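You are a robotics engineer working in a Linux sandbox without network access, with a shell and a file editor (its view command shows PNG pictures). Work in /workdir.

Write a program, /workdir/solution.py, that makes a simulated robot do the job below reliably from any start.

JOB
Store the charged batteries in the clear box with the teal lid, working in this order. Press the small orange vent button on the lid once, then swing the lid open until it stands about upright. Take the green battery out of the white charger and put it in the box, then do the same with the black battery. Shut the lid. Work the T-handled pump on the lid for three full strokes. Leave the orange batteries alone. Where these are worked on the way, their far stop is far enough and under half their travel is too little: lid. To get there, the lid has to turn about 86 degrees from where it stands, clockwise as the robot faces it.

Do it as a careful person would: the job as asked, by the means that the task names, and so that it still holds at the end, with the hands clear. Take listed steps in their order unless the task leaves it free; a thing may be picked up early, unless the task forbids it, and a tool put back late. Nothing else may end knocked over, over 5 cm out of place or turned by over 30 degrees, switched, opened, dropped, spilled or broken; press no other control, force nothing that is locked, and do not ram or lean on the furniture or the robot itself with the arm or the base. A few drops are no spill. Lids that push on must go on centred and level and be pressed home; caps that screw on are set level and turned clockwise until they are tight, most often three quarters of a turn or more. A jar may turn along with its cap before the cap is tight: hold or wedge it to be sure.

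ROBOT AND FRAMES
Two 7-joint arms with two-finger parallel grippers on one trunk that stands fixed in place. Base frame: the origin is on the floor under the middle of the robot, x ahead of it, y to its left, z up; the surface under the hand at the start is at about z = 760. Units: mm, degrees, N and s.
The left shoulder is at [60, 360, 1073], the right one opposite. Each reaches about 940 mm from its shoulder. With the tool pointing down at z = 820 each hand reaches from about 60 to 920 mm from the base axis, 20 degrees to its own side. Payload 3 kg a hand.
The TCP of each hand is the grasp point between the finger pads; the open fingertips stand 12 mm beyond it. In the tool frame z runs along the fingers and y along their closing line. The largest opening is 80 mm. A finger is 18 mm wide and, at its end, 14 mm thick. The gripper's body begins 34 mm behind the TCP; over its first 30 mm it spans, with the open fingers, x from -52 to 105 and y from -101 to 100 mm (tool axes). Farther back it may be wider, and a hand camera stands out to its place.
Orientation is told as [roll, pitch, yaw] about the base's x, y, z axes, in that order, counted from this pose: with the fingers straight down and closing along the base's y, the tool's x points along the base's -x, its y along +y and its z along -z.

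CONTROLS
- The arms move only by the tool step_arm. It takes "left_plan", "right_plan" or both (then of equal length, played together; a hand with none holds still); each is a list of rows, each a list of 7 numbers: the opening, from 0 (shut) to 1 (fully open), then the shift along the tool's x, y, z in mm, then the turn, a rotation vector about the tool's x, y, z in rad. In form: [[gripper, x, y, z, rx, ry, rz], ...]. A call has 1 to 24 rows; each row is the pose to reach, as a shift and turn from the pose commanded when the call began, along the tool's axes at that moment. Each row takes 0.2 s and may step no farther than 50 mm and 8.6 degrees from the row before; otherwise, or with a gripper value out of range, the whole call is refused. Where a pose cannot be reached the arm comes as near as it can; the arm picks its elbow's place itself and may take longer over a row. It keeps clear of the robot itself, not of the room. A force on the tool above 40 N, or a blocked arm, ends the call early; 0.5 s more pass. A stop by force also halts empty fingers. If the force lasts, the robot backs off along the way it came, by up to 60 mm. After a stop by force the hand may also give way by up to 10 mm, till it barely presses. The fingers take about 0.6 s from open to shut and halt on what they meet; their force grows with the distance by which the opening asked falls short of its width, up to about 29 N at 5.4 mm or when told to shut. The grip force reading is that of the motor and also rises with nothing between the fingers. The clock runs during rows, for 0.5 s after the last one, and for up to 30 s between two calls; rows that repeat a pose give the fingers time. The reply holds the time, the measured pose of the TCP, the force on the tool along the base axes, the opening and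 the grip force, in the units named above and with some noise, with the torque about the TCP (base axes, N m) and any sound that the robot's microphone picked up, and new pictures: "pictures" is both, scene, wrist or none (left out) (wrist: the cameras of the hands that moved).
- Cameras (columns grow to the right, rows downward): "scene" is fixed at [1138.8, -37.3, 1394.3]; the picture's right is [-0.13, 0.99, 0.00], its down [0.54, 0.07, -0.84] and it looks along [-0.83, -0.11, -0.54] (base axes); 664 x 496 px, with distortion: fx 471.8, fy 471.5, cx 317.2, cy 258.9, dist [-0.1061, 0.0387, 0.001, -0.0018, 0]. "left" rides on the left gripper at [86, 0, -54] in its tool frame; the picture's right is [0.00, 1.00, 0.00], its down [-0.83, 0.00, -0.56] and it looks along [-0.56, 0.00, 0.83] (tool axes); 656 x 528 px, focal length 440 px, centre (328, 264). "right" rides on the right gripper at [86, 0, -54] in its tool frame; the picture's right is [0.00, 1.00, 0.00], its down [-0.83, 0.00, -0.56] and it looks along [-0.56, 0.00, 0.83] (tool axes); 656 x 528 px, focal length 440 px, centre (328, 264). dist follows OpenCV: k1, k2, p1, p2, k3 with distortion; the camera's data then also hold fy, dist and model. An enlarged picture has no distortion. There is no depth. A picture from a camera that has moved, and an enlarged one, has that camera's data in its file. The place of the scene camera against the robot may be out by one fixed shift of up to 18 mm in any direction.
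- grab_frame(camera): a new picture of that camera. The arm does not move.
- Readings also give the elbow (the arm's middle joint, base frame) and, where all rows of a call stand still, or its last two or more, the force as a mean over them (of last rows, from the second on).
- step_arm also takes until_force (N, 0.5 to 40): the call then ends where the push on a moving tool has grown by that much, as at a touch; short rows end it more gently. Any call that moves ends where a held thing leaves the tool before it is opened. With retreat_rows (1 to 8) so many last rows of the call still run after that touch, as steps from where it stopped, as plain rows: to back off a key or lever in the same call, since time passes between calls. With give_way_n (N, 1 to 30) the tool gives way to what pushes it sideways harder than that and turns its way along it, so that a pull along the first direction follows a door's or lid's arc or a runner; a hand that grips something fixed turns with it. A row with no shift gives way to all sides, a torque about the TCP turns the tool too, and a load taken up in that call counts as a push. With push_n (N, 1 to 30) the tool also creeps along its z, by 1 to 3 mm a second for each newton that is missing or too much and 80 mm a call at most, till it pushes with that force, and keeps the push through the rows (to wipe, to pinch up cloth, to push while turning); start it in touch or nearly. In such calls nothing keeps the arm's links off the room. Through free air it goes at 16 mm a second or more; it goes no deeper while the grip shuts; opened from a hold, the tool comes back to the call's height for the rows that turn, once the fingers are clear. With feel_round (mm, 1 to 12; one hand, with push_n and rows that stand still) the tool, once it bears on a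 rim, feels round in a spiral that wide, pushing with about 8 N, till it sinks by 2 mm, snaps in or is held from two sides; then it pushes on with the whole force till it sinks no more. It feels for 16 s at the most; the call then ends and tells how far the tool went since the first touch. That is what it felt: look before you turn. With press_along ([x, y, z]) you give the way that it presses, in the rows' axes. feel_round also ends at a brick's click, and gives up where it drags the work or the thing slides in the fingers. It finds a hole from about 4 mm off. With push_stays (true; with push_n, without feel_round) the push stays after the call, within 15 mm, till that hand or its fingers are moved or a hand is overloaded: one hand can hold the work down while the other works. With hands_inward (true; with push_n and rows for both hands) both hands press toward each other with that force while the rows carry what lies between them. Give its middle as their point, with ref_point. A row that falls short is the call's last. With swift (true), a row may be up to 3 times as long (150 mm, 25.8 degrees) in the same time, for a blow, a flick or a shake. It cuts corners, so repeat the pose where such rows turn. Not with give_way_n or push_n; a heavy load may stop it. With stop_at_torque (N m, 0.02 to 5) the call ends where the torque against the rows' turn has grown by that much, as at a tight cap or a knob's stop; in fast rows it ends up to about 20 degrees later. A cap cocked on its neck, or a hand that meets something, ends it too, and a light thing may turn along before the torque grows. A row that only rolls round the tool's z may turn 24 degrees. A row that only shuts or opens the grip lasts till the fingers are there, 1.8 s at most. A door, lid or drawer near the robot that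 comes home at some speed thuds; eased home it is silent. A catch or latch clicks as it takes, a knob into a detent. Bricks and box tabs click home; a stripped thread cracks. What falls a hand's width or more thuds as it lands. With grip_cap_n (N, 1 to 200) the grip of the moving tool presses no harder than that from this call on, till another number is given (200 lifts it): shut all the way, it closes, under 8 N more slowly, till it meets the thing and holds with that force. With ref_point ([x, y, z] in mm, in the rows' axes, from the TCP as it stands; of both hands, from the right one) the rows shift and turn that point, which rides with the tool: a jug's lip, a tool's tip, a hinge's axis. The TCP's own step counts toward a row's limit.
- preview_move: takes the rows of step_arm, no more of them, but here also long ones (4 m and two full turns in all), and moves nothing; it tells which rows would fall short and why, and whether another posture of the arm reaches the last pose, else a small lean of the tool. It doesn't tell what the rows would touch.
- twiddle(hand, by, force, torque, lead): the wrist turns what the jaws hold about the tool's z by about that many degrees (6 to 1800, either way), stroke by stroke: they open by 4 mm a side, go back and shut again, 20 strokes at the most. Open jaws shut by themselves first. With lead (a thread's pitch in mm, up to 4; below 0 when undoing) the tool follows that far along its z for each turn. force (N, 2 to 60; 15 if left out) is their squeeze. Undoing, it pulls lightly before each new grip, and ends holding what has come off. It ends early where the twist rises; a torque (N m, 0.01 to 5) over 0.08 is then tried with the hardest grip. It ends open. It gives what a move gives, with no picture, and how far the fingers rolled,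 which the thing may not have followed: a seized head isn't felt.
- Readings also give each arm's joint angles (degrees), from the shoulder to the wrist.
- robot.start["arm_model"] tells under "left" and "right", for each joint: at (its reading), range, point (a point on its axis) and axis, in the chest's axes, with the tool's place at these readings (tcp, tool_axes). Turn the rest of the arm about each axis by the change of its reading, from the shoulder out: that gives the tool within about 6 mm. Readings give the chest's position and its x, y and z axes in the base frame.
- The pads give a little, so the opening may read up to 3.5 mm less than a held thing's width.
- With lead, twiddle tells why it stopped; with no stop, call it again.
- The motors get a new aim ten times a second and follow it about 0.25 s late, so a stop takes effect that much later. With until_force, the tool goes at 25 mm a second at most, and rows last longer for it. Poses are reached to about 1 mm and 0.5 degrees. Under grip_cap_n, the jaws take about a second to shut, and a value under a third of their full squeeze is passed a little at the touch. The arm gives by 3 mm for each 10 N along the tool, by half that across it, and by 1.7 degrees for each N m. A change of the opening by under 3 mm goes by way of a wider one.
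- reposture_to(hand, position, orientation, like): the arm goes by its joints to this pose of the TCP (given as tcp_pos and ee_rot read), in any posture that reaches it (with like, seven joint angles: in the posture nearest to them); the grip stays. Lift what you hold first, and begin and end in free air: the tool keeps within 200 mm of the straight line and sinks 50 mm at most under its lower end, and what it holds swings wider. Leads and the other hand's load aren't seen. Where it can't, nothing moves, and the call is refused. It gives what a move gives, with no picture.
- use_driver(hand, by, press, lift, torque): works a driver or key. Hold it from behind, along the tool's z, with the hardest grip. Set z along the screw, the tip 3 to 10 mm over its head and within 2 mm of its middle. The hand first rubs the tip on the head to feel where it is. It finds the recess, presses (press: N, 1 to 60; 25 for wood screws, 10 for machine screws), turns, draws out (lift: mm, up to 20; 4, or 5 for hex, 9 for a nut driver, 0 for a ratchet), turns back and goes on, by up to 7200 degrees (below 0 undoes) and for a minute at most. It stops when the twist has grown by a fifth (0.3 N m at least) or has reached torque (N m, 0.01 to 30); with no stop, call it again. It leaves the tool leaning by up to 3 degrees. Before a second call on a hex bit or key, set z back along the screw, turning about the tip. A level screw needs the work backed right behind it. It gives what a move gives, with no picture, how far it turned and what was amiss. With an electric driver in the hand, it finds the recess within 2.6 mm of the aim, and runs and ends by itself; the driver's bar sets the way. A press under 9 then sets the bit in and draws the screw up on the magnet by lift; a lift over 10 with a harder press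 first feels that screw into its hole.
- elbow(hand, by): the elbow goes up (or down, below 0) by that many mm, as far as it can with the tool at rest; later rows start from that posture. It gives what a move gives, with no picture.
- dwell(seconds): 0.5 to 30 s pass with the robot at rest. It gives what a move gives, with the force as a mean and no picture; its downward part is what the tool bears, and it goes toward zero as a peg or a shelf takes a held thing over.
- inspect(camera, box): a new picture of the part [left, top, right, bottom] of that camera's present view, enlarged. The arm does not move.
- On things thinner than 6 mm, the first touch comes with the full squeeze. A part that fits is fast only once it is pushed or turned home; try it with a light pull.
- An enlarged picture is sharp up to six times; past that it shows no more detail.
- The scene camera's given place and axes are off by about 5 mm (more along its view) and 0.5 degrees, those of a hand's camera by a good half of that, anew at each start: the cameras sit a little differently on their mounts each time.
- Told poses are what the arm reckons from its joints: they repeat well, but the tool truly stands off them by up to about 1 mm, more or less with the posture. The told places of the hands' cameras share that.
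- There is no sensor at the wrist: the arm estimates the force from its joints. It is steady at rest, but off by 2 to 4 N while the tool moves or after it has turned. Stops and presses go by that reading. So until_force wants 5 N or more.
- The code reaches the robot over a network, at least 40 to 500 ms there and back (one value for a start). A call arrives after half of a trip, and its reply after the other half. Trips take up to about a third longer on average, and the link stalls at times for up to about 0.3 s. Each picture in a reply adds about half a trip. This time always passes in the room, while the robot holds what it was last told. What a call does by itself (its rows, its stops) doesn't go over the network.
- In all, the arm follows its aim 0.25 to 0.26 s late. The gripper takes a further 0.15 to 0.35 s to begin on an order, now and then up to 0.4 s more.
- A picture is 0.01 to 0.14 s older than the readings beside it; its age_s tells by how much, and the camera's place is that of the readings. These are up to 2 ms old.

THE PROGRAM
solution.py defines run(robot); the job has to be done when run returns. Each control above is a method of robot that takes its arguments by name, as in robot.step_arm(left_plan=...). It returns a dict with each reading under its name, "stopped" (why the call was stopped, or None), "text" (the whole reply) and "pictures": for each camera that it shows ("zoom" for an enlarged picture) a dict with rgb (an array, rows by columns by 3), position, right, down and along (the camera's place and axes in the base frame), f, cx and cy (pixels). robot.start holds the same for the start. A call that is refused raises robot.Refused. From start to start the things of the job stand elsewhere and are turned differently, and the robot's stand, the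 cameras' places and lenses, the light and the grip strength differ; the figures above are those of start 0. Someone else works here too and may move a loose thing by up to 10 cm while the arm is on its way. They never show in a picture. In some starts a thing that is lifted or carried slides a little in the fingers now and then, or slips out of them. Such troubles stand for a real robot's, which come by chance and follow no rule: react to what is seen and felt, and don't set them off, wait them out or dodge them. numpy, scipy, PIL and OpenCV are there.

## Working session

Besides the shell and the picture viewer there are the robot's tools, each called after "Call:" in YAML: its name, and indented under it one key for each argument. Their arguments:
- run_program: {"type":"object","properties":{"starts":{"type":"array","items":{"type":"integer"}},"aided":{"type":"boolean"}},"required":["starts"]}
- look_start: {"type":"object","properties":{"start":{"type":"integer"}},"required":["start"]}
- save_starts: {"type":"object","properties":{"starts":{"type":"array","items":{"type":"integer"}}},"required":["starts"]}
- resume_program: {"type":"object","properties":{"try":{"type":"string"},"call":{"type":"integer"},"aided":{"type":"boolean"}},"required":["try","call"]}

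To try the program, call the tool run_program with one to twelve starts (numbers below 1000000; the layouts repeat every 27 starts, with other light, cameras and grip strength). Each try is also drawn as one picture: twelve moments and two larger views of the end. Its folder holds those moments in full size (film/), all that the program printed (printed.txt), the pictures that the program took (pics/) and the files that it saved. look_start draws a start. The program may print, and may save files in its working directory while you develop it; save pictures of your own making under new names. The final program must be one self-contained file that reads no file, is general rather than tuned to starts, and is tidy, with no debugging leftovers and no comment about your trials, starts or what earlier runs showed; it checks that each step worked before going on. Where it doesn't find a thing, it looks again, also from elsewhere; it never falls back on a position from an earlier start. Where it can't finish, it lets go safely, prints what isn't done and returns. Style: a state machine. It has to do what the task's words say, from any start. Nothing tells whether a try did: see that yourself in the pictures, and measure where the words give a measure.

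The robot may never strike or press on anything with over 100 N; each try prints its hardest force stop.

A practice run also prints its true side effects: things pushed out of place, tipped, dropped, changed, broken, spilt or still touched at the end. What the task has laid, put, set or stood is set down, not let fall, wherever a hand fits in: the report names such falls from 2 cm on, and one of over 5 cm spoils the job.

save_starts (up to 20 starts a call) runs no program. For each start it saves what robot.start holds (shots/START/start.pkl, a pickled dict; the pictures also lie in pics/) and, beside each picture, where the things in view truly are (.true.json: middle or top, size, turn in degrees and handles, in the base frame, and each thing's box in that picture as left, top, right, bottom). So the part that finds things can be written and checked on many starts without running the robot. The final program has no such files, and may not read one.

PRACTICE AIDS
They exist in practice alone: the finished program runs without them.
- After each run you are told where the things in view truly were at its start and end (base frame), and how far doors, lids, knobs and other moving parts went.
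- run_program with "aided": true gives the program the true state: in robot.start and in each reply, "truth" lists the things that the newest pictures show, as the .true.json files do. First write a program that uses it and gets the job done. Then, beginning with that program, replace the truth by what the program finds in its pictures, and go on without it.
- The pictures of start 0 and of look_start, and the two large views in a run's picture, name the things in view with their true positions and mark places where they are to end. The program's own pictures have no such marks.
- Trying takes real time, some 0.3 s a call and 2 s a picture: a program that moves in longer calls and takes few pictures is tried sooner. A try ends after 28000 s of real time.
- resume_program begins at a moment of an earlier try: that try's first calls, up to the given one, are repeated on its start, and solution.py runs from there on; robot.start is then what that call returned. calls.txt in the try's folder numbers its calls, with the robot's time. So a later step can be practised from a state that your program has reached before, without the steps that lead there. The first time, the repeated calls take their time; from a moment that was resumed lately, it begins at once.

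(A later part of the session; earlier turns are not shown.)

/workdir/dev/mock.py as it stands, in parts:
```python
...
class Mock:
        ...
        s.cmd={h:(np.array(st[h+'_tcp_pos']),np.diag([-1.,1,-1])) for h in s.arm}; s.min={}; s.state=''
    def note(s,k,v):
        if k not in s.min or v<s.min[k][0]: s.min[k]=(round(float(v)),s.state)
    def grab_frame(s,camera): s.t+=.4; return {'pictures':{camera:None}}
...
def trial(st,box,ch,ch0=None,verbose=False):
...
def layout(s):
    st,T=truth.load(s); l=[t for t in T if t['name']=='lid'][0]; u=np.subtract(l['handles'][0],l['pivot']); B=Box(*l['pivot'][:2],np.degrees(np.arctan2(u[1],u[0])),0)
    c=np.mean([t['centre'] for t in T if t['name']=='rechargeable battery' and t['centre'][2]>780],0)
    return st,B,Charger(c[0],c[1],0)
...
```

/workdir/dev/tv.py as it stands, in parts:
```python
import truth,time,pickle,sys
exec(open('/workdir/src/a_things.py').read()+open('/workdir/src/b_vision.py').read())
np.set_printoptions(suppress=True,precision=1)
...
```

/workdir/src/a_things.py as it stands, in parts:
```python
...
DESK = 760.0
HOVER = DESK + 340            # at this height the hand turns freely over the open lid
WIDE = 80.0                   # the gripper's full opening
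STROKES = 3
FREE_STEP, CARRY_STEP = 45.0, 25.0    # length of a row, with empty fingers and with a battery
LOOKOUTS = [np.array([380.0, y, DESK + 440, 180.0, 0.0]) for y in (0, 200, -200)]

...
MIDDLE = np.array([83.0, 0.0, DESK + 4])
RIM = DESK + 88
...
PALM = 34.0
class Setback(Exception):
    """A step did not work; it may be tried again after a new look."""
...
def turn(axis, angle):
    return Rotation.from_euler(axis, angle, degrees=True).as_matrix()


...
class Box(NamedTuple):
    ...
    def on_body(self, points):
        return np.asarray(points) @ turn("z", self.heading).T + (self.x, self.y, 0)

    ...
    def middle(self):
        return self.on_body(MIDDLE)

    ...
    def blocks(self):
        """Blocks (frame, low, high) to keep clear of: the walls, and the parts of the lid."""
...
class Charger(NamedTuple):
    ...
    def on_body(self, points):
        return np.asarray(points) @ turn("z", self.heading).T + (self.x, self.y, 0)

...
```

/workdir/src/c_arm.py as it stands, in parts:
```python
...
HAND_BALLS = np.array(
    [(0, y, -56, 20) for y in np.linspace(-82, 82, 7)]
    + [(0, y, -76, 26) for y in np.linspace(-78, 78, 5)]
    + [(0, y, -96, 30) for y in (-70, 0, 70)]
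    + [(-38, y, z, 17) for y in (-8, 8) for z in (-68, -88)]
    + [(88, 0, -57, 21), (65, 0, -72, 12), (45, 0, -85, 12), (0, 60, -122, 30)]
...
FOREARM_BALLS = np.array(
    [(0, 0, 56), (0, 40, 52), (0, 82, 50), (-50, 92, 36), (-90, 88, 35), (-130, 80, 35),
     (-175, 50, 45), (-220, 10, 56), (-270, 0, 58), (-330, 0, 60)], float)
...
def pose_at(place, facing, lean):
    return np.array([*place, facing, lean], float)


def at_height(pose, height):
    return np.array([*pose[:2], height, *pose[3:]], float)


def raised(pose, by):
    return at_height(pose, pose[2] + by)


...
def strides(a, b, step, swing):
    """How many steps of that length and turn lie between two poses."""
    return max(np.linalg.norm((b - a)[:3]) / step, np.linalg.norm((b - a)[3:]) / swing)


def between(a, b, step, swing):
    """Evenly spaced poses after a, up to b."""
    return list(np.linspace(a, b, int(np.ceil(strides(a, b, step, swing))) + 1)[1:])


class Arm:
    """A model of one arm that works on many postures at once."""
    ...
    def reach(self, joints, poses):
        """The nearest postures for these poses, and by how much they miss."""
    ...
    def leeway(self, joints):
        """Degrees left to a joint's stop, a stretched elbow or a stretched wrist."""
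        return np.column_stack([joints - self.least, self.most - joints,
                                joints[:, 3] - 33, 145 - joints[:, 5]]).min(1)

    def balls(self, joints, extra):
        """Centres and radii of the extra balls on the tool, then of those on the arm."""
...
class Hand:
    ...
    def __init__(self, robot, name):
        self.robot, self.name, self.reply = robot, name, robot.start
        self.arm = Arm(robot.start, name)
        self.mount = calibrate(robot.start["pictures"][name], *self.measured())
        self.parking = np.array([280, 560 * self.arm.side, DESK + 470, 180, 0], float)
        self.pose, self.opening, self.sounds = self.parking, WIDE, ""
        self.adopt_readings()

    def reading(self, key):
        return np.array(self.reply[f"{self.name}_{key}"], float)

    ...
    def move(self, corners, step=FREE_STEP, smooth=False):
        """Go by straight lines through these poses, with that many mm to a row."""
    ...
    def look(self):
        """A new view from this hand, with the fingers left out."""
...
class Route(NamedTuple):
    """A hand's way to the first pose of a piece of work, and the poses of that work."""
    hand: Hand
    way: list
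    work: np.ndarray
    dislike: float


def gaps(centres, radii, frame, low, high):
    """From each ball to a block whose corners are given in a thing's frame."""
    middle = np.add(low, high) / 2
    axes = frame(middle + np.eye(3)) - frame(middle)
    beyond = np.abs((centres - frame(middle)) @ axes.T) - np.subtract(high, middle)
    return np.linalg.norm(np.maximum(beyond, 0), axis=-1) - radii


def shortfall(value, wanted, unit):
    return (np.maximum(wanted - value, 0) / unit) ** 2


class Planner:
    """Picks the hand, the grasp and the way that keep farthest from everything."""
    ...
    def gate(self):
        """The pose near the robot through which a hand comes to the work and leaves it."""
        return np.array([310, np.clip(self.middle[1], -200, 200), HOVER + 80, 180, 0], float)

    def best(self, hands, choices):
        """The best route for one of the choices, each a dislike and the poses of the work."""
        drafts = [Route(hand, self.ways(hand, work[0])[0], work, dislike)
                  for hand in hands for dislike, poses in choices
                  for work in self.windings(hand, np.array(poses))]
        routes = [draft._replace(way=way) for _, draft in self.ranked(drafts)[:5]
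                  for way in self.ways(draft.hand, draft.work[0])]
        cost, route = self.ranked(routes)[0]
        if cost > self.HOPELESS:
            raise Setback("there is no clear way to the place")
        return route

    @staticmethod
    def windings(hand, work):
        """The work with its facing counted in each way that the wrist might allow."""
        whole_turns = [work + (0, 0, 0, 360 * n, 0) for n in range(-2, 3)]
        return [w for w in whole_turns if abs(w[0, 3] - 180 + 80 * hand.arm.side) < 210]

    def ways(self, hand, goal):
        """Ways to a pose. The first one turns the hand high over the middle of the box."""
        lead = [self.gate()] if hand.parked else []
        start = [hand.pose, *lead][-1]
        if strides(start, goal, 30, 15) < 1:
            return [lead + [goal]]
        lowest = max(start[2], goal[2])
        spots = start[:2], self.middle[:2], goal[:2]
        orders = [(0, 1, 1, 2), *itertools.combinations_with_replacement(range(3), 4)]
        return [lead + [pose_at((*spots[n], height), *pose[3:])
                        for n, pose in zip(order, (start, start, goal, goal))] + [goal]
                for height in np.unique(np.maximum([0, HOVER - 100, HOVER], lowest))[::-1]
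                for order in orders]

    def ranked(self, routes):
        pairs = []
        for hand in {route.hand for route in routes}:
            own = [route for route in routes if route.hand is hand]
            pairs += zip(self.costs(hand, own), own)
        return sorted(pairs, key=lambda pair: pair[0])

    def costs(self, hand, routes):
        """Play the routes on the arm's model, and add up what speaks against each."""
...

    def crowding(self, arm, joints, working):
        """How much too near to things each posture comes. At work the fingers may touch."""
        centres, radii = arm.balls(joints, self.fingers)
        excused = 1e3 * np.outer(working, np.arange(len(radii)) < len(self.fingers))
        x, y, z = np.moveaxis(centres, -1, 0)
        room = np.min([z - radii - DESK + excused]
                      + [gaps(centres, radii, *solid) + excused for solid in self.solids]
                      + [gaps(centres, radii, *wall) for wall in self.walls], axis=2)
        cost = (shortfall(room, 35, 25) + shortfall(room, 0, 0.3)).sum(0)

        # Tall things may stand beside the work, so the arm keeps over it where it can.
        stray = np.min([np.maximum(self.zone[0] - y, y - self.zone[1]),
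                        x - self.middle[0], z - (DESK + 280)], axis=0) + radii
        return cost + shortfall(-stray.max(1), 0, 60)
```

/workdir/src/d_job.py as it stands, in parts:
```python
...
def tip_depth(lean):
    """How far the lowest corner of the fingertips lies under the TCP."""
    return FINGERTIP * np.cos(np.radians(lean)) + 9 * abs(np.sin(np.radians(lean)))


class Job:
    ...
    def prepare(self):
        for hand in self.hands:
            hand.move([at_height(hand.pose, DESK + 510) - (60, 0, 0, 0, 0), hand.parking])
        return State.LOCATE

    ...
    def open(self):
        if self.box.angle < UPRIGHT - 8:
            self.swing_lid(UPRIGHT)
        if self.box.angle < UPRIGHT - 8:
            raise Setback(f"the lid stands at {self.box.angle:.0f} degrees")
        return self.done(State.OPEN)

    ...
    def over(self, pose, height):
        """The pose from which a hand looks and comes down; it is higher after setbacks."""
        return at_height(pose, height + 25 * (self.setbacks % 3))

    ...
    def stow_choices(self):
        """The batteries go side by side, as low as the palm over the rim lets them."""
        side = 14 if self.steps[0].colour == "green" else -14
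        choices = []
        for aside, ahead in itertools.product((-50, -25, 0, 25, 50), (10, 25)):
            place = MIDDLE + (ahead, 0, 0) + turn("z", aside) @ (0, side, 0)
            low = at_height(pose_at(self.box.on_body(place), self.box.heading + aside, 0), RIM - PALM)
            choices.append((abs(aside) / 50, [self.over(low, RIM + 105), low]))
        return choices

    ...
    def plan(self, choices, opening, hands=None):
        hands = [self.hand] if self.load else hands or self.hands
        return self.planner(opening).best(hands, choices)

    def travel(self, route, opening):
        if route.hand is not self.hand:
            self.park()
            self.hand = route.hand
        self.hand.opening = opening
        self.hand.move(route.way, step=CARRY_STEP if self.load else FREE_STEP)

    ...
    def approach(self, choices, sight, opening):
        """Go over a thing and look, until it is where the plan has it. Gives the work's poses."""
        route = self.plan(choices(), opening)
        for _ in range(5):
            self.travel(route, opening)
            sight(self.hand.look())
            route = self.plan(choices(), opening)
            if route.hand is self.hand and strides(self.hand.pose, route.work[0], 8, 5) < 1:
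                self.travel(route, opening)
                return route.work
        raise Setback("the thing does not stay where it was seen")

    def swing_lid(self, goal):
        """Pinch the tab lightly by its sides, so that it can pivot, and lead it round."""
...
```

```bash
    def step_arm(s,until_force=None,grip_cap_n=None,**kw):
        (k,rows),=kw.items(); h=k[:-5]; p0,R0=s.cmd[h]; arm=s.arm[h]; prev=np.zeros(6); stopped=None; text=''
        assert 1<=len(rows)<=24
        for row in np.array(rows):
            assert np.linalg.norm(row[1:4]-prev[:3])<=50 and (Rotation.from_rotvec(row[4:]).inv()*Rotation.from_rotvec(prev[3:])).magnitude()<np.radians(8.6); 
            s.t+=max(.2,np.linalg.norm(row[1:4]-prev[:3])/25 if until_force else 0); prev=row[1:]
            p=p0+R0@row[1:4]; R=R0@Rotation.from_rotvec(row[4:]).as_matrix()
            pose=np.r_[p,np.degrees(np.arctan2(R[0,1],-R[1,1])),np.degrees(np.arctan2(R[2,0],-R[2,2]))]
            if until_force and s.state in('vent','fetch'):
                fl=(862 if s.state=='vent' else 782 if s.job.cell.seated else 760)+tip_depth(pose[4])
                if p[2]<fl: p[2]=pose[2]=fl; stopped='force'; text='heard: click'
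            s.q[h],miss=arm.reach(s.q[h],pose[None]); s.cmd[h]=(p,R)
            w=row[0]*80
            C,r=arm.balls(s.q[h],[(0,sd*(w/2+o),z,rr) for sd in(-1,1) for o,z,rr in((6,4,8),(12,-17,13))]); C=C[0]
            c=np.array([*s.ch0[:2],0]); L=C-c
            s.note('lamp',(np.hypot(np.maximum(np.hypot(L[:,0]+100,L[:,1]-428)-72,0),np.maximum(np.abs(L[:,2]-1150)-66,0))-r).min())
            F=(L-(-15,-361,1025))@turn('z',-15)
            s.note('fan',(np.hypot(np.maximum(np.hypot(F[:,1],F[:,2])-136,0),np.maximum(np.abs(F[:,0])-45,0))-r).min())
            s.note('wall',(298-L[:,0]-r).min()); s.note('lee',arm.leeway(s.q[h])[0])
            if s.state in('open','shut') and row[0]==0 and s.job.hand.opening==0 and s.last[h+'_width']>40:
                d=(p-s.box.on_body(HINGE))@turn('z',s.box.heading); s.box=s.box._replace(angle=np.degrees(np.arctan2(d[2]+1,d[0])))
            W,S=s.box.blocks()
            s.note('lid',min(gaps(C[4:],r[4:],*b).min() for b in S))
            if s.state!='stow': s.note('rim',min(gaps(C[4:],r[4:],*b).min() for b in W))
            if stopped: break
        s.t+=.8
        tcp,tool,_,_=arm.forward(s.q[h])
        if w==0 and s.state!='vent': w=s.job.load or {'open':50,'shut':50,'pump':15,'fetch':12}.get(s.state,0)
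        s.last={**s.last,h+'_tcp_pos':tcp[0],h+'_ee_rot':Rotation.from_matrix(tool[0]*(-1,1,-1)).as_euler('xyz',degrees=True),h+'_joint angles':s.q[h][0],h+'_width':w,'stopped':stopped,'text':text}
        return s.last
calibrate=lambda *a:None
View=lambda *a:None
Hand.look=lambda self:self.robot.grab_frame(camera=self.name)
def trial(st,box,ch,ch0=None,verbose=False):
    m=Mock(st,box,ch); m.ch0=ch0 or ch; g=globals()
    g['search_box']=lambda *a:(1,m.box); g['track_box']=lambda *a:m.box; g['search_charger']=g['track_charger']=lambda *a:m.ch
    g['seated_cells']=lambda v,c:{k:Cell(c.on_body((0,y,SEATED)),c.heading,True) for k,y in(('green',22),('black',-22))}
    g['loose_cells']=lambda *a:[Cell(m.box.middle,0,False)]
    job=m.job=Job(m); notes=[]
    for stt in State:
        n=stt.name.lower()
        if n=='end': continue
        def f(n=n,o=getattr(job,n)): m.state=n; return o()
        setattr(job,n,f)
    ot=job.travel
    def travel(route,op):
        if len(route.way)>1: notes.append(f"{m.state[:2]}:{route.hand.name[0]}{route.work[0][3]:.0f}/{route.work[0][4]:.0f}^{max(w[2] for w in route.way[-4:]):.0f}")
        if verbose: print(m.state,route.hand.name,np.array(route.way),file=sys.stderr)
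        ot(route,op)
    job.travel=travel
    t=time.process_time(); out=io.StringIO()
    with contextlib.redirect_stdout(out): job.run()
    bad=[l for l in out.getvalue().splitlines() if not l.startswith(('Done','The job'))]
    return f"t{m.t:.0f}+{time.process_time()-t:.0f} "+' '.join(notes)+'\n      '+' '.join(f'{k}{v[0]}({v[1][:2]})' for k,v in m.min.items())+' '+str(bad or '')
def layout(s):
    st,T=truth.load(s); l=[t for t in T if t['name']=='lid'][0]; u=np.subtract(l['handles'][0],l['pivot']); B=Box(*l['pivot'][:2],np.degrees(np.arctan2(u[1],u[0])),0)
    c=np.mean([t['centre'] for t in T if t['name']=='rechargeable battery' and t['centre'][2]>780],0)
    return st,B,Charger(c[0],c[1],0)
if __name__=='__main__':
    for s in map(int,[a for a in sys.argv[1:] if a!='-v']):
        st,B,C=layout(s); print(s,round(B.heading),trial(st,B,C,verbose='-v' in sys.argv),flush=True)
E
export OMP_NUM_THREADS=1 OPENBLAS_NUM_THREADS=1; (python3 dev/mock.py 0 1 2 3 4 5 6 7 8 9 > /tmp/a.txt 2>&1 & python3 dev/mock.py 10 11 12 13 14 15 16 17 18 19 > /tmp/b.txt 2>&1; wait); cat /tmp/a.txt /tmp/b.txt
```

```text
1178 solution.py
0 104 t198+10 ve:l104/-18^1180 op:l104/0^975 fe:l0/10^1091 st:l104/0^1000 fe:r360/-30^1180 st:r129/0^1100 st:r104/0^953 sh:r104/0^1100 pu:r194/0^1015
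      lamp90(fe) fan101(st) wall127(fe) lee11(sh) lid12(fe) rim26(fe) 
1 77 t102+9 ve:l107/-18^1180 op:l77/0^975 fe:l0/30^1091 st:l77/0^953 re:l60/15^1043
      lamp42(pr) fan137(st) wall229(fe) lee24(fe) lid16(ve) rim38(fe) ['FETCH: there is no clear way to the place', 'FETCH: there is no clear way to the place', 'FETCH: there is no clear way to the place', 'FETCH: there is no clear way to the place', 'FETCH: there is no clear way to the place', 'FETCH: there is no clear way to the place', 'FETCH: there is no clear way to the place', 'Not done: put the black battery in the box; shut the lid; work the pump for three strokes.']
2 71 t113+7 ve:l101/-18^1180 op:l71/0^975 fe:r360/20^1180 re:r360/15^1100 le:r360/20^1100
      lamp42(op) fan136(le) wall214(fi) lee26(ve) lid16(ve) rim44(op) ['STOW: there is no clear way to the place', 'STOW: there is no clear way to the place', 'STOW: there is no clear way to the place', 'STOW: there is no clear way to the place', 'STOW: there is no clear way to the place', 'STOW: there is no clear way to the place', 'STOW: there is no clear way to the place', 'Not done: put the green battery in the box; put the black battery in the box; shut the lid; work the pump for three strokes.']
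3 -75 t115+7 ve:r285/-18^1180 op:r285/-20^975 fe:l0/0^1180 re:l0/15^1040 le:l0/0^1100
      lamp11(pr) fan138(re) wall189(fi) lee25(re) lid15(ve) rim49(op) ['STOW: there is no clear way to the place', 'STOW: there is no clear way to the place', 'STOW: there is no clear way to the place', 'STOW: there is no clear way to the place', 'STOW: there is no clear way to the place', 'STOW: there is no clear way to the place', 'STOW: there is no clear way to the place', 'Not done: put the green battery in the box; put the black battery in the box; shut the lid; work the pump for three strokes.']
4 -91 t173+9 ve:r269/-18^1180 op:r269/0^975 fe:r360/-10^1091 st:r269/0^953 fe:r360/0^1003 st:r269/0^953 sh:r269/0^1091 pu:r359/0^1015
      lamp72(pr) fan94(st) wall180(fe) lee19(op) lid6(st) rim44(sh) 
5 17 t102+6 ve:r377/-18^1180 op:r377/-10^1000 fe:r360/0^1091 re:r360/15^1040 le:r360/0^1100
      lamp28(pr) fan138(re) wall189(fi) lee12(fi) lid15(ve) rim47(op) ['STOW: there is no clear way to the place', 'STOW: there is no clear way to the place', 'STOW: there is no clear way to the place', 'STOW: there is no clear way to the place', 'STOW: there is no clear way to the place', 'STOW: there is no clear way to the place', 'STOW: there is no clear way to the place', 'Not done: put the green battery in the box; put the black battery in the box; shut the lid; work the pump for three strokes.']
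6 -15 t103+6 ve:r325/-18^1180 ve:r345/-18^975 op:r345/-10^975 fe:r360/10^1091 re:r360/15^1040 le:r360/10^1100
      lamp73(pr) fan119(op) wall200(fe) lee18(le) lid-6(le) rim37(le) ['STOW: there is no clear way to the place', 'STOW: there is no clear way to the place', 'STOW: there is no clear way to the place', 'STOW: there is no clear way to the place', 'STOW: there is no clear way to the place', 'STOW: there is no clear way to the place', 'STOW: there is no clear way to the place', 'Not done: put the green battery in the box; put the black battery in the box; shut the lid; work the pump for three strokes.']
7 -98 t174+9 ve:r262/-18^1180 op:r262/-20^975 fe:r180/-20^1091 st:r262/0^953 fe:r180/-10^1003 st:r262/0^953 sh:r262/-0^1091 pu:r352/0^1015
      lamp68(pr) fan92(st) wall255(fe) lee17(fe) lid15(ve) rim47(fe) 
8 10 t102+6 ve:l10/-18^1180 op:l10/-20^1000 fe:l0/0^1091 re:l0/15^1040 le:l0/0^1100
      lamp37(ve) fan138(re) wall189(le) lee24(op) lid15(ve) rim49(op) ['STOW: there is no clear way to the place', 'STOW: there is no clear way to the place', 'STOW: there is no clear way to the place', 'STOW: there is no clear way to the place', 'STOW: there is no clear way to the place', 'STOW: there is no clear way to the place', 'STOW: there is no clear way to the place', 'Not done: put the green battery in the box; put the black battery in the box; shut the lid; work the pump for three strokes.']
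9 -27 t99+5 ve:r333/-18^1180 op:r333/-10^975 fe:r360/0^1091 re:r360/15^1040 le:r360/0^1100
      lamp58(pr) fan121(pr) wall189(fi) lee12(fi) lid15(ve) rim47(op) ['STOW: there is no clear way to the place', 'STOW: there is no clear way to the place', 'STOW: there is no clear way to the place', 'STOW: there is no clear way to the place', 'STOW: there is no clear way to the place', 'STOW: there is no clear way to the place', 'STOW: there is no clear way to the place', 'Not done: put the green battery in the box; put the black battery in the box; shut the lid; work the pump for three strokes.']
10 20 t104+6 ve:r380/-18^1180 op:r380/0^1000 fe:r360/10^1091 re:r360/15^1040 le:r360/10^1100
      lamp125(pr) fan137(re) wall189(re) lee26(op) lid-16(le) rim38(le) ['STOW: there is no clear way to the place', 'STOW: there is no clear way to the place', 'STOW: there is no clear way to the place', 'STOW: there is no clear way to the place', 'STOW: there is no clear way to the place', 'STOW: there is no clear way to the place', 'STOW: there is no clear way to the place', 'Not done: put the green battery in the box; put the black battery in the box; shut the lid; work the pump for three strokes.']
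11 75 t208+10 ve:l105/-18^1180 op:l75/0^975 fe:l180/-10^1091 st:l50/0^1000 st:l75/0^1100 st:l50/0^953 st:l75/0^1100 st:l50/0^953 re:l60/15^1040 st:l75/0^1040 fe:l0/20^1100 st:l125/0^1100 sh:l75/0^1091 pu:l165/0^1015
      lamp31(op) fan92(st) wall214(st) lee9(fe) lid-2(st) rim44(sh) ['STOW: the thing does not stay where it was seen']
12 21 t100+6 ve:l51/-8^1180 op:l21/0^1000 fe:l0/0^1091 re:l0/15^1040 le:l0/0^1100
      lamp94(pr) fan138(re) wall189(le) lee29(fi) lid2(ve) rim44(op) ['STOW: there is no clear way to the place', 'STOW: there is no clear way to the place', 'STOW: there is no clear way to the place', 'STOW: there is no clear way to the place', 'STOW: there is no clear way to the place', 'STOW: there is no clear way to the place', 'STOW: there is no clear way to the place', 'Not done: put the green battery in the box; put the black battery in the box; shut the lid; work the pump for three strokes.']
13 -65 t179+9 ve:r295/-18^1180 op:r295/-20^975 fe:r180/-10^1091 st:r295/0^953 fe:r180/-10^1003 st:r295/0^953 sh:r295/-0^1091 pu:r385/0^1015
      lamp108(op) fan92(st) wall243(st) lee15(st) lid15(ve) rim49(op) 
14 -17 t102+7 ve:r343/-18^1180 op:r343/-10^975 fe:r360/10^1091 re:r360/15^1040 le:r360/10^1100
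      lamp30(pr) fan126(pr) wall200(fe) lee29(ve) lid15(ve) rim47(le) ['STOW: there is no clear way to the place', 'STOW: there is no clear way to the place', 'STOW: there is no clear way to the place', 'STOW: there is no clear way to the place', 'STOW: there is no clear way to the place', 'STOW: there is no clear way to the place', 'STOW: there is no clear way to the place', 'Not done: put the green battery in the box; put the black battery in the box; shut the lid; work the pump for three strokes.']
15 -89 t172+9 ve:r271/-18^1180 op:r271/-20^975 fe:r180/-20^1091 st:r271/0^953 fe:r180/-20^1003 st:r271/0^953 sh:r271/-0^1091 pu:r181/0^1015
      lamp151(op) fan92(fe) wall255(fe) lee15(fe) lid15(ve) rim38(fe) 
16 -175 t192+9 ve:l185/-18^1180 op:l185/-20^1000 fe:r360/20^1180 st:r185/0^1100 fe:r180/-20^1100 st:r185/0^1100 sh:r185/-0^1091 pu:r275/0^1015
      lamp129(op) fan92(st) wall214(st) lee8(fe) lid12(fe) rim49(op) 
17 -79 t110+7 ve:r281/-18^1180 op:r281/-20^975 fe:l180/-10^1180 re:l180/15^1040 le:l180/0^1100
      lamp88(op) fan138(re) wall243(le) lee16(op) lid15(ve) rim49(op) ['STOW: there is no clear way to the place', 'STOW: there is no clear way to the place', 'STOW: there is no clear way to the place', 'STOW: there is no clear way to the place', 'STOW: there is no clear way to the place', 'STOW: there is no clear way to the place', 'STOW: there is no clear way to the place', 'Not done: put the green battery in the box; put the black battery in the box; shut the lid; work the pump for three strokes.']
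18 82 t120+7 ve:l112/-18^1180 op:l82/0^975 fe:r360/0^1180 re:r360/15^1040 le:r360/-10^1100
      lamp52(pr) fan140(re) wall180(fe) lee23(le) lid-8(le) rim44(op) ['STOW: there is no clear way to the place', 'STOW: there is no clear way to the place', 'STOW: there is no clear way to the place', 'STOW: there is no clear way to the place', 'STOW: there is no clear way to the place', 'STOW: there is no clear way to the place', 'STOW: there is no clear way to the place', 'Not done: put the green battery in the box; put the black battery in the box; shut the lid; work the pump for three strokes.']
19 83 t114+6 ve:l113/-18^1180 op:l83/0^975 fe:r360/20^1180 re:r360/15^1100 le:r360/20^1100
      lamp34(pr) fan123(fe) wall214(fi) lee19(ve) lid1(le) rim44(op) ['STOW: there is no clear way to the place', 'STOW: there is no clear way to the place', 'STOW: there is no clear way to the place', 'STOW: there is no clear way to the place', 'STOW: there is no clear way to the place', 'STOW: there is no clear way to the place', 'STOW: there is no clear way to the place', 'Not done: put the green battery in the box; put the black battery in the box; shut the lid; work the pump for three strokes.']
```

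```bash
cd /workdir; cat > /tmp/d.py <<'E'
import sys; sys.path.insert(0,'dev')
import mock; from mock import *
oc=Planner.costs
cnt=[0]
def costs(self,hand,routes):
    c=oc(self,hand,routes)
    if self.loaded and cnt[0]<1:
        cnt[0]+=1
        print(c)
        r=routes[4]; corners=[hand.pose,*r.way,*r.work]; P=sum([between(a,b,30,12) for a,b in zip(corners,corners[1:])],[hand.pose])
        q=hand.reading('joint angles')[None]
        for p in P:
            q,m=hand.arm.reach(q,p[None]); print(p,q,m,self.crowding(hand.arm,q,np.array([False])).round(1).tolist())
    return c
Planner.costs=costs
print(trial(*layout(8)))
E
python3 /tmp/d.py | cut -c1-200
```

```text
t102+7 ve:l10/-18^1180 op:l10/-20^1000 fe:l0/0^1091 re:l0/15^1040 le:l0/0^1100
      lamp37(ve) fan138(re) wall189(le) lee24(op) lid15(ve) rim49(op) ['[1976. 1609. 2000. 1819. 1777. 1896. 1423. 1929. 1836. 1991.]', '[690. -58. 893.   0.   0.] [[  46.   51.  -19.   70.   17.   62
```

```bash
cd /workdir; python3 /tmp/d.py | sed "s/', '/\n/g" | head -40
```

```text
t102+6 ve:l10/-18^1180 op:l10/-20^1000 fe:l0/0^1091 re:l0/15^1040 le:l0/0^1100
      lamp37(ve) fan138(re) wall189(le) lee24(op) lid15(ve) rim49(op) ['[1976. 1609. 2000. 1819. 1777. 1896. 1423. 1929. 1836. 1991.]
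[690. -58. 893.   0.   0.] [[  46.   51.  -19.   70.   17.   62. -154.]] [0.] [0.0]
[690. -58. 923.   0.   0.] [[  46.   49.  -20.   69.   16.   65. -154.]] [0.] [0.0]
[690. -58. 952.   0.   0.] [[  47.   47.  -20.   68.   16.   68. -154.]] [0.] [0.0]
[690. -58. 982.   0.   0.] [[  46.   46.  -20.   66.   15.   71. -153.]] [0.] [0.0]
[ 690.  -58. 1011.    0.    0.] [[  46.   45.  -21.   63.   15.   75. -153.]] [0.] [0.0]
[ 690.  -58. 1041.    0.    0.] [[  46.   44.  -21.   59.   15.   79. -152.]] [0.] [0.0]
[ 690.  -58. 1070.    0.    0.] [[  45.   45.  -21.   54.   15.   83. -152.]] [0.] [0.0]
[ 690.  -58. 1100.    0.    0.] [[  44.   46.  -21.   47.   15.   89. -151.]] [0.] [0.0]
[ 667.  -41. 1100.    0.    0.] [[  48.   36.  -22.   64.   13.   82. -152.]] [1.] [0.0]
[ 644.  -24. 1100.    0.    0.] [[  51.   29.  -23.   76.   11.   77. -153.]] [0.] [0.0]
[ 621.   -8. 1100.    0.    0.] [[  53.   23.  -24.   85.   10.   74. -152.]] [0.] [0.0]
[ 599.    9. 1100.    0.    0.] [[  55.   17.  -25.   93.    7.   71. -152.]] [0.] [0.0]
[ 576.   26. 1100.    0.    0.] [[  56.   12.  -25.  101.    5.   69. -151.]] [0.] [0.0]
[ 553.   43. 1100.    0.    0.] [[  57.    6.  -26.  107.    3.   67. -149.]] [0.] [0.0]
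[ 530.   60. 1100.    0.    0.] [[  58.    1.  -26.  113.    0.   66. -148.]] [0.] [0.0]
[ 507.   76. 1100.    0.    0.] [[  58.   -5.  -25.  119.   -2.   65. -146.]] [0.] [0.0]
[ 484.   93. 1100.    0.    0.] [[  58.  -10.  -25.  125.   -5.   65. -144.]] [0.] [0.0]
[ 462.  110. 1100.    0.    0.] [[  58.  -15.  -24.  130.   -7.   65. -143.]] [0.] [0.0]
[ 462.  110. 1100.   10.    0.] [[  57.  -15.  -23.  130.   -7.   65. -132.]] [0.] [0.0]
[ 469.  126. 1100.   10.    0.] [[  56.  -16.  -24.  130.   -7.   65. -134.]] [0.] [0.0]
[ 469.  126. 1071.   10.    0.] [[  56.  -14.  -25.  133.   -7.   60. -134.]] [0.] [0.0]
[ 469.  126. 1041.   10.    0.] [[  56.  -12.  -25.  136.   -6.   56. -135.]] [0.] [0.0]
[ 469.  126. 1012.   10.    0.] [[  56.  -10.  -26.  138.   -5.   51. -136.]] [0.] [0.0]
[469. 126. 982.  10.   0.] [[  56.   -7.  -26.  140.   -4.   46. -137.]] [0.] [0.1]
[469. 126. 953.  10.   0.] [[  57.   -3.  -27.  141.   -2.   42. -138.]] [0.] [0.3]
[469. 126. 925.  10.   0.] [[  57.    1.  -27.  142.    0.   37. -140.]] [0.] [0.3]
[469. 126. 897.  10.   0.] [[  57.    5.  -27.  143.    4.   33. -143.]] [0.] [0.7]
[469. 126. 870.  10.   0.] [[  57.    9.  -26.  143.    8.   29. -146.]] [0.] [1771.0]
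[469. 126. 842.  10.   0.] [[  55.   14.  -24.  143.   13.   25. -149.]] [0.] [21941.5]
[469. 126. 814.  10.   0.] [[  54.   18.  -21.  142.   18.   22. -153.]] [0.] [49131.5]
STOW: there is no clear way to the place
STOW: there is no clear way to the place
STOW: there is no clear way to the place
STOW: there is no clear way to the place
STOW: there is no clear way to the place
STOW: there is no clear way to the place
STOW: there is no clear way to the place
Not done: put the green battery in the box; put the black battery in the box; shut the lid; work the pump for three strokes.']
```

```bash
cd /workdir; python3 - <<'E'
p='/workdir/src/c_arm.py'; s=open(p).read()
s=s.replace("a stretched elbow or a stretched wrist","a stretched elbow or a folded wrist")
s=s.replace('''    work: np.ndarray
    dislike: float
''','''    work: np.ndarray
    choice: int
    dislike: float
''')
a=s.index("    def best(self"); b=s.index("    def crowding(self")
s=s[:a]+'''    def best(self, hands, choices):
        """The best route for one of the choices, each a dislike and the poses of the work.

        The choices are first ranked as if nothing stood between the hand and
        the work; real ways are then tried for the best few.
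        """
        drafts = [Route(hand, self.lead(hand) + [work[0]], work, choice, dislike)
                  for hand in hands for choice, (dislike, poses) in enumerate(choices)
                  for work in self.windings(hand, np.array(poses))]
        routes = [draft._replace(way=way) for _, draft in self.ranked(drafts, True)[:8]
                  for way in self.ways(draft.hand, draft.work[0])]
        cost, route = self.ranked(routes, False)[0]
        if cost > self.HOPELESS:
            raise Setback("there is no clear way to the place")
        return route

    @staticmethod
    def windings(hand, work):
        """The work with its facing counted in each way that the wrist might allow."""
        whole_turns = [work + (0, 0, 0, 360 * n, 0) for n in range(-2, 3)]
        return [w for w in whole_turns if abs(w[0, 3] - 180 + 80 * hand.arm.side) < 210]

    def lead(self, hand):
        return [self.gate()] if hand.parked else []

    def ways(self, hand, goal):
        """Ways to a pose, at several heights, that rise, turn and sink at several spots."""
        start = [hand.pose, *self.lead(hand)][-1]
        if strides(start, goal, 30, 15) < 1:
            return [self.lead(hand) + [goal]]
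        spots = start[:2], self.middle[:2], goal[:2]
        heights = np.unique(np.maximum([RIM + 105, HOVER - 90, HOVER], min(start[2], goal[2])))
        return [self.lead(hand) + [pose_at((*spots[n], height), *pose[3:])
                                   for n, pose in zip(order, (start, start, goal, goal))] + [goal]
                for height in heights
                for order in itertools.combinations_with_replacement(range(3), 4)]

    def ranked(self, routes, draft):
        pairs = []
        for hand in dict.fromkeys(route.hand for route in routes):
            own = [route for route in routes if route.hand is hand]
            pairs += zip(self.costs(hand, own, draft), own)
        return sorted(pairs, key=lambda pair: pair[0])

    def costs(self, hand, routes, draft):
        """Play the routes on the arm's model, and add up what speaks against each."""
        paths, arrivals = [], np.zeros(len(routes))
        for k, route in enumerate(routes):
            corners = [hand.pose, *route.way, *route.work]
            legs = [between(a, b, 30, 12) for a, b in zip(corners, corners[1:])]
            paths.append(sum(legs, []))
            arrivals[k] = sum(map(len, legs[:len(route.way)]))
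        joints = np.tile(hand.reading("joint angles"), (len(routes), 1))
        costs = np.array([route.dislike for route in routes], float)
        for n in range(max(map(len, paths))):
            live = [k for k, path in enumerate(paths) if n < len(path) and costs[k] < self.HOPELESS]
            if not live:
                break
            poses, working = np.array([paths[k][n] for k in live]), n >= arrivals[live]
            joints[live], miss = hand.arm.reach(joints[live], poses)
            costs[live] += (0.03 + self.HOPELESS * (miss > 3)
                            + shortfall(hand.arm.leeway(joints[live]), 14, 8)
                            + self.crowding(hand.arm, joints[live], working) * (working | (not draft))
                            + self.loaded * (poses[:, 2] - DESK) / 2000)
        return costs

'''+s[b:]
open(p,'w').write(s)
p='/workdir/src/d_job.py'; s=open(p).read()
a=s.index("        route = self.plan(choices(), opening)\n        for _ in range(5)"); b=s.index("        raise Setback(\"the thing does not stay")
s=s[:a]+'''        for _ in range(5):
            route = self.plan(choices(), opening)
            self.travel(route, opening)
            sight(self.hand.look())
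            work = np.array(choices()[route.choice][1])
            work[:, 3] += 360 * round((self.hand.pose[3] - work[0, 3]) / 360)
            if strides(self.hand.pose, work[0], 8, 5) < 1:
                self.hand.move(work[:1])
                return work
'''+s[b:]
s=s.replace('''        for aside, ahead in itertools.product((-50, -25, 0, 25, 50), (10, 25)):
            place = MIDDLE + (ahead, 0, 0) + turn("z", aside) @ (0, side, 0)
            low = at_height(pose_at(self.box.on_body(place), self.box.heading + aside, 0), RIM - PALM)
            choices.append((abs(aside) / 50, [self.over(low, RIM + 105), low]))
''','''        for aside, ahead, lean in itertools.product((-50, -25, 0, 25, 50), (10, 25), (0, -10, -20)):
            place = MIDDLE + (ahead, 0, 0) + turn("z", aside) @ (0, side, 0)
            low = pose_at(self.box.on_body(place), self.box.heading + aside, lean)
            low = at_height(low, RIM - PALM - lean / 6)
            choices.append((abs(aside) / 25 - lean / 20, [self.over(low, RIM + 105), low]))
''')
open(p,'w').write(s)
E
cat > dev/all.sh <<'E'
cd /workdir; export OMP_NUM_THREADS=1 OPENBLAS_NUM_THREADS=1; (python3 dev/mock.py 0 1 2 3 4 5 6 7 8 9 > /tmp/a.txt 2>&1 & python3 dev/mock.py 10 11 12 13 14 15 16 17 18 19 > /tmp/b.txt 2>&1; wait); cat /tmp/a.txt /tmp/b.txt | cut -c1-230
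E
bash dev/all.sh
```

```text
0 104 t230+9 ve:r104/-18^975 op:r104/0^965 fe:l0/10^1100 st:l104/0^1010 fe:r360/-20^1100 st:r104/0^1100 sh:l104/0^1091 pu:l14/0^1015
      lamp90(pr) fan101(st) wall166(fe) lee9(st) lid12(fe) rim26(fe) 
1 77 t115+10 ve:r107/-18^975 op:l77/0^1010 op:l77/0^1022 fe:l0/30^1100 st:l77/0^953 re:l60/15^1040
      lamp42(pr) fan137(st) wall229(fe) lee20(ve) lid16(ve) rim35(fe) ['FETCH: there is no clear way to the place', 'FETCH: there is no clear way to the place', 'FETCH: there is no clear way to the place', 'FETCH: there is no clea
2 71 t213+8 ve:l101/-18^975 op:l71/0^965 fe:r360/-10^1100 st:r431/-20^953 fe:r360/10^1010 st:r431/-20^1010 sh:l71/0^1091 pu:l-19/0^1015
      lamp28(st) fan93(st) wall180(fe) lee11(st) lid16(ve) rim44(sh) 
3 -75 t207+6 ve:r285/-18^1010 op:r285/-10^965 fe:l0/0^1100 st:l-50/-20^953 fe:l0/0^953 st:l-50/-20^953 sh:r285/-0^1091 pu:r375/0^1015
      lamp11(pr) fan94(fe) wall189(st) lee13(st) lid15(ve) rim47(sh) 
4 -91 t175+5 ve:r269/-18^1100 op:r269/0^965 fe:r360/-10^1100 st:r269/0^953 fe:r360/0^1010 st:r269/0^953 sh:r269/0^1100 pu:r359/0^1015
      lamp72(pr) fan94(st) wall180(fe) lee19(op) lid7(st) rim44(sh) 
5 17 t182+6 ve:r377/-18^1010 op:r377/-10^1010 fe:r360/10^953 st:r377/-20^953 fe:r180/0^953 st:r377/-20^953 sh:r377/-0^1100 pu:r287/0^1015
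      lamp28(pr) fan95(st) wall200(fe) lee26(fi) lid13(st) rim46(sh) 
6 -15 t170+6 ve:r345/-18^1100 op:r345/-20^965 fe:r360/10^953 st:r345/-20^953 fe:r360/0^953 st:r345/-20^953 sh:r345/-0^1100 pu:r255/0^1015
      lamp73(pr) fan99(st) wall189(fe) lee13(fe) lid5(st) rim41(fe) 
7 -98 t175+6 ve:r262/-18^975 op:r262/-20^965 fe:r180/-10^1100 st:r262/0^953 fe:r180/-10^953 st:r262/0^953 sh:r262/-0^1100 pu:r352/0^1015
      lamp68(pr) fan92(fe) wall255(fe) lee17(fe) lid15(ve) rim47(fe) 
8 10 t173+7 ve:l10/-18^1010 op:l10/-20^1010 fe:l0/0^1100 st:l10/-20^953 fe:l0/0^1010 st:l10/-20^953 sh:l10/-0^1100 pu:l100/0^1015
      lamp37(ve) fan100(fe) wall189(fe) lee17(fi) lid10(st) rim49(op) 
9 -27 t175+7 ve:r333/-18^1100 op:r333/-10^965 fe:r360/0^1100 st:r333/-20^953 fe:r180/0^953 st:r333/-20^953 sh:r333/-0^1100 pu:r243/0^1015
      lamp58(pr) fan94(fe) wall189(st) lee16(fi) lid5(st) rim28(fe) 
10 20 t198+8 ve:r380/-18^1010 op:r380/-10^1010 fe:r360/0^1100 st:r380/-20^953 fe:r360/0^953 st:r380/-20^953 sh:l20/-0^1100 pu:l-70/0^1015
      lamp125(pr) fan94(fe) wall189(st) lee16(pu) lid9(st) rim47(sh) 
11 75 t179+8 ve:l105/-18^1100 op:l75/0^965 fe:l180/-10^1100 st:l75/0^1010 fe:l180/-20^1100 st:l75/-20^1100 sh:l75/0^1100 pu:l165/0^1015
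      lamp16(st) fan92(st) wall255(fe) lee6(fe) lid5(fe) rim44(sh) 
12 21 t193+8 ve:r381/-18^1010 op:r381/-10^1010 fe:l0/0^1100 st:l21/-20^953 fe:l0/0^953 st:l21/-20^953 sh:l21/-0^1100 pu:l111/0^1015
      lamp94(pr) fan94(fe) wall189(st) lee20(fi) lid7(st) rim47(sh) 
13 -65 t179+6 ve:r295/-18^1100 op:r295/-20^965 fe:r180/-10^1100 st:r295/-10^953 fe:r180/-10^953 st:r295/0^953 sh:r295/-0^1100 pu:r385/0^1015
      lamp108(op) fan92(fe) wall255(fe) lee17(fe) lid15(ve) rim49(op) 
14 -17 t187+6 ve:r343/-18^1100 op:r343/-10^965 fe:r180/-10^1100 st:r343/-20^953 fe:r180/-10^953 st:r343/-20^953 sh:r343/-0^1100 pu:r253/0^1015
      lamp30(pr) fan92(fe) wall194(fe) lee29(ve) lid5(st) rim15(fe) 
15 -89 t172+5 ve:r271/-18^1100 op:r271/-20^965 fe:r180/-20^1100 st:r271/0^953 fe:r180/-10^953 st:r271/0^953 sh:r271/-0^1100 pu:r181/0^1015
      lamp151(op) fan92(fe) wall255(fe) lee15(fe) lid15(ve) rim38(fe) 
16 -175 t187+4 ve:l185/-18^975 op:l185/-20^965 fe:r180/-20^1100 st:r185/0^1100 fe:r180/-20^1100 st:r185/0^1100 sh:r185/-0^1100 pu:r275/0^1015
      lamp129(op) fan92(st) wall269(st) lee0(fi) lid11(fe) rim49(op) 
17 -79 t222+6 ve:r281/-18^1100 op:r281/-20^965 fe:l180/0^953 st:l-79/-20^953 fe:l180/0^953 st:l-79/-20^953 sh:r281/-0^1091 pu:r371/0^1015
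      lamp82(st) fan94(fe) wall243(st) lee1(sh) lid15(ve) rim49(op) 
18 82 t220+8 ve:l112/-18^975 op:l82/0^965 fe:r360/-10^1100 st:r417/-20^953 fe:r180/10^1100 st:r417/-20^1010 sh:l82/0^1091 pu:l-8/0^1015
      lamp52(pr) fan97(st) wall180(fe) lee2(fe) lid16(ve) rim44(sh) 
19 83 t205+8 ve:l113/-18^975 op:l83/0^965 fe:l180/0^953 st:l83/0^1010 fe:r180/-20^1100 st:r443/-20^1100 sh:r443/0^1100 pu:r353/0^1015
      lamp34(pr) fan92(st) wall193(fe) lee10(fe) lid2(fe) rim44(sh) 
```

```bash
cd /workdir; python3 - <<'E'
p='/workdir/dev/mock.py'; s=open(p).read()
s=s.replace("def note(s,k,v):","def note(s,k,v,x=''):").replace("(round(float(v)),s.state)","(round(float(v)),s.state[:2]+x)").replace("{v[1][:2]}","{v[1]}")
s=s.replace("s.note('lid',min(gaps(C[4:],r[4:],*b).min() for b in S))","G=np.array([gaps(C[4:],r[4:],*b) for b in S]); i,j=np.unravel_index(G.argmin(),G.shape); s.note('lid',G.min(),f' p{i} '+(str(HAND_BALLS[j,:3]) if j<len(HAND_BALLS) else 'F'+str(FOREARM_BALLS[j-len(HAND_BALLS),:2])))")
s=s.replace("s.note('lee',arm.leeway(s.q[h])[0])","s.note('lee',arm.leeway(s.q[h])[0],str(s.q[h][0].astype(int).tolist()) if arm.leeway(s.q[h])[0]<10 else '')")
open(p,'w').write(s)
E
cat > /tmp/d.py <<'E'
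import sys; sys.path.insert(0,'dev')
import mock; from mock import *
orr=Planner.ranked
def ranked(self,routes,draft):
    r=orr(self,routes,draft)
    if abs(r[0][1].work[0][1]+102)<1 and len(seen)<2:
        seen.append(1)
        for c,x in r[:12]: print(draft,round(c,1),x.hand.name,x.work[-1],file=sys.stderr)
    return r
seen=[]
Planner.ranked=ranked
print(trial(*layout(1))[:300])
E
python3 /tmp/d.py; python3 dev/mock.py 4 6 11 16 17 18 19 | grep lamp
```

```text
t115+10 ve:r107/-18^975 op:l77/0^1010 op:l77/0^1022 fe:l0/30^1100 st:l77/0^953 re:l60/15^1040
      lamp42(pr) fan137(st) wall229(fe) lee20(ve) lid16(ve p3 [-38.   8. -68.]) rim35(fe) ['FETCH: there is no clear way to the place', 'FETCH: there is no clear way to the place', 'FETCH: there is no clear
      lamp72(pr) fan94(st) wall180(fe) lee19(op) lid7(st p0 F[ 0. 82.]) rim44(sh) 
      lamp73(pr) fan99(st) wall189(fe) lee13(fe) lid5(st p1 F[ 0. 82.]) rim41(fe) 
      lamp16(st) fan92(st) wall255(fe) lee6(fe[33, 51, 0, 38, -4, 81, 33]) lid5(fe p1 F[-220.   10.]) rim44(sh) 
      lamp129(op) fan92(st) wall269(st) lee0(fi[-100, 99, 153, 125, -49, 144, 40]) lid11(fe p0 F[ 0. 82.]) rim49(op) 
      lamp82(st) fan94(fe) wall243(st) lee1(sh[-120, 49, 162, 143, -13, 85, 49]) lid15(ve p3 [-38.  -8. -68.]) rim49(op) 
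      lamp52(pr) fan97(st) wall180(fe) lee2(fe[24, 51, -13, 35, 13, 103, 17]) lid16(ve p3 [-38.  -8. -68.]) rim44(sh) 
      lamp34(pr) fan92(st) wall193(fe) lee10(fe) lid2(fe p0 F[-50.  92.]) rim44(sh) True 705.5 left [ 790. -102.  797.    0.   30.]
True 1001.4 left [ 790. -102.  795.    0.   10.]
True 1001.9 left [ 790. -102.  796.    0.  -20.]
True 1002.5 left [ 790. -102.  795.  180.   10.]
True 1003.2 left [ 790. -102.  796.  180.   20.]
True 1004.3 right [ 790. -102.  796.  360.  -20.]
True 1005.2 left [ 790. -102.  794.  180.    0.]
True 1005.6 left [ 790. -102.  794.    0.    0.]
True 1008.5 left [ 790. -102.  795.  180.  -10.]
True 1009.6 left [ 790. -102.  797.  180.   40.]
True 1010.0 right [ 790. -102.  795.  180.   10.]
True 1010.1 right [ 790. -102.  795.  360.  -10.]
False 1001.9 left [ 790. -102.  795.    0.   10.]
False 1002.5 left [ 790. -102.  794.    0.    0.]
False 1002.6 left [ 790. -102.  794.    0.    0.]
False 1002.7 left [ 790. -102.  794.    0.    0.]
False 1002.8 left [ 790. -102.  794.    0.    0.]
False 1002.8 left [ 790. -102.  794.    0.    0.]
False 1002.8 left [ 790. -102.  794.  180.    0.]
False 1002.8 left [ 790. -102.  794.    0.    0.]
False 1002.9 left [ 790. -102.  796.    0.  -20.]
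False 1003.0 left [ 790. -102.  796.    0.  -20.]
False 1003.0 left [ 790. -102.  796.  180.   20.]
False 1003.0 left [ 790. -102.  796.    0.  -20.]
```

```bash
cd /workdir; python3 - <<'E'
p='/workdir/src/c_arm.py'; s=open(p).read()
s=s.replace("[280, 560 * self.arm.side, DESK + 470, 180, 0]","[420, 460 * self.arm.side, ALOFT, 180, 0]")
s=s.replace("[310, np.clip(self.middle[1], -200, 200), HOVER + 80, 180, 0]","[420, np.clip(self.middle[1], -150, 150), ALOFT, 180, 0]")
open(p,'w').write(s)
p='/workdir/src/a_things.py'; s=open(p).read()
s=s.replace("WIDE = 80.0 ","ALOFT = DESK + 510            # at this height the hands come to the work and leave it\nWIDE = 80.0 ")
s=s.replace("[380.0, y, DESK + 440, 180.0, 0.0]) for y in (0, 200, -200)","[380.0, y, ALOFT, 180.0, 10.0]) for y in (0, 180, -180)")
open(p,'w').write(s)
p='/workdir/src/d_job.py'; s=open(p).read()
s=s.replace("at_height(hand.pose, DESK + 510)","at_height(hand.pose, ALOFT)")
open(p,'w').write(s)
E
cat > dev/tab.py <<'E'
import sys; sys.path.insert(0,'/workdir/dev')
import mock; from mock import *
s=int(sys.argv[1]); st,B,C=layout(s); B=B._replace(angle=88); y=float(sys.argv[2])
W,S=B.blocks()
for h in('left','right'):
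    arm=Arm(st,h)
    for f in(180,0 if h=='left' else 360):
        for lean in range(-40,41,5):
            q=np.array([st[h+'_joint angles']]); g=pose_at(C.on_body((0,y,782+tip_depth(lean))),f,lean)
            cs=[pose_at(st[h+'_tcp_pos'],180,0),np.array([420,460*arm.side,1270,180,0.]),np.array([420,0,1270,180,0.]),raised(g,100),g]
            for a,b in zip(cs,cs[1:]):
                for p in between(a,b,20,8): q,m=arm.reach(q,p[None])
            c,r=arm.balls(q,np.zeros((0,4))); G=np.array([gaps(c[0],r,*b) for b in S+W]+[c[0,:,2]-r-760]); i,j=np.unravel_index(G.argmin(),G.shape)
            if m[0]<3 and G.min()>-25: print(h,f,lean,q[0],round(G.min()),i,HAND_BALLS[j] if j<len(HAND_BALLS) else FOREARM_BALLS[j-len(HAND_BALLS)],c[0,j])
E
python3 dev/tab.py 1 -22
```

```text
left 180 -35 [ 29.  74.  10.  48. -48.  35.  64.] -17 0 [   0.    0. -245.   48.] [ 649. -102.  998.]
left 180 -30 [ 29.  77.  12.  43. -42.  40.  57.] -9 0 [ 0. 82. 50.] [585. -74. 918.]
left 180 -25 [ 30.  83.  14.  30. -35.  49.  48.] -24 0 [ 0. 82. 50.] [594. -91. 934.]
left 0 25 [  26.   86.   29.   27.  -51.   52. -130.] -20 0 [ 0. 82. 50.] [594. -87. 934.]
left 0 30 [  23.   79.   28.   41.  -59.   45. -120.] -2 0 [   0.    0. -245.   48.] [ 667. -102. 1009.]
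left 0 35 [  22.   77.   25.   47.  -66.   40. -112.] -17 0 [   0.    0. -245.   48.] [ 649. -102.  998.]
right 180 -5 [  9.  61.  16.  67. -21.  50.  29.] -21 1 [-90.  88.  35.] [ 588. -102. 1043.]
right 180 0 [ 10.  65.  17.  59. -18.  58.  27.] -4 1 [-90.  88.  35.] [ 603.  -97. 1048.]
right 180 5 [ 11.  70.  17.  48. -16.  68.  24.] -2 1 [-130.   80.   35.] [ 590. -114. 1068.]
right 360 -5 [   7.   72.   26.   48.  -25.   70. -153.] -4 1 [-130.   80.   35.] [ 589. -126. 1065.]
right 360 0 [   4.   67.   27.   59.  -29.   60. -149.] -10 1 [-90.  88.  35.] [ 602. -111. 1046.]
right 360 5 [   2.   64.   28.   66.  -33.   52. -146.] -24 1 [-90.  88.  35.] [ 587. -120. 1040.]
```

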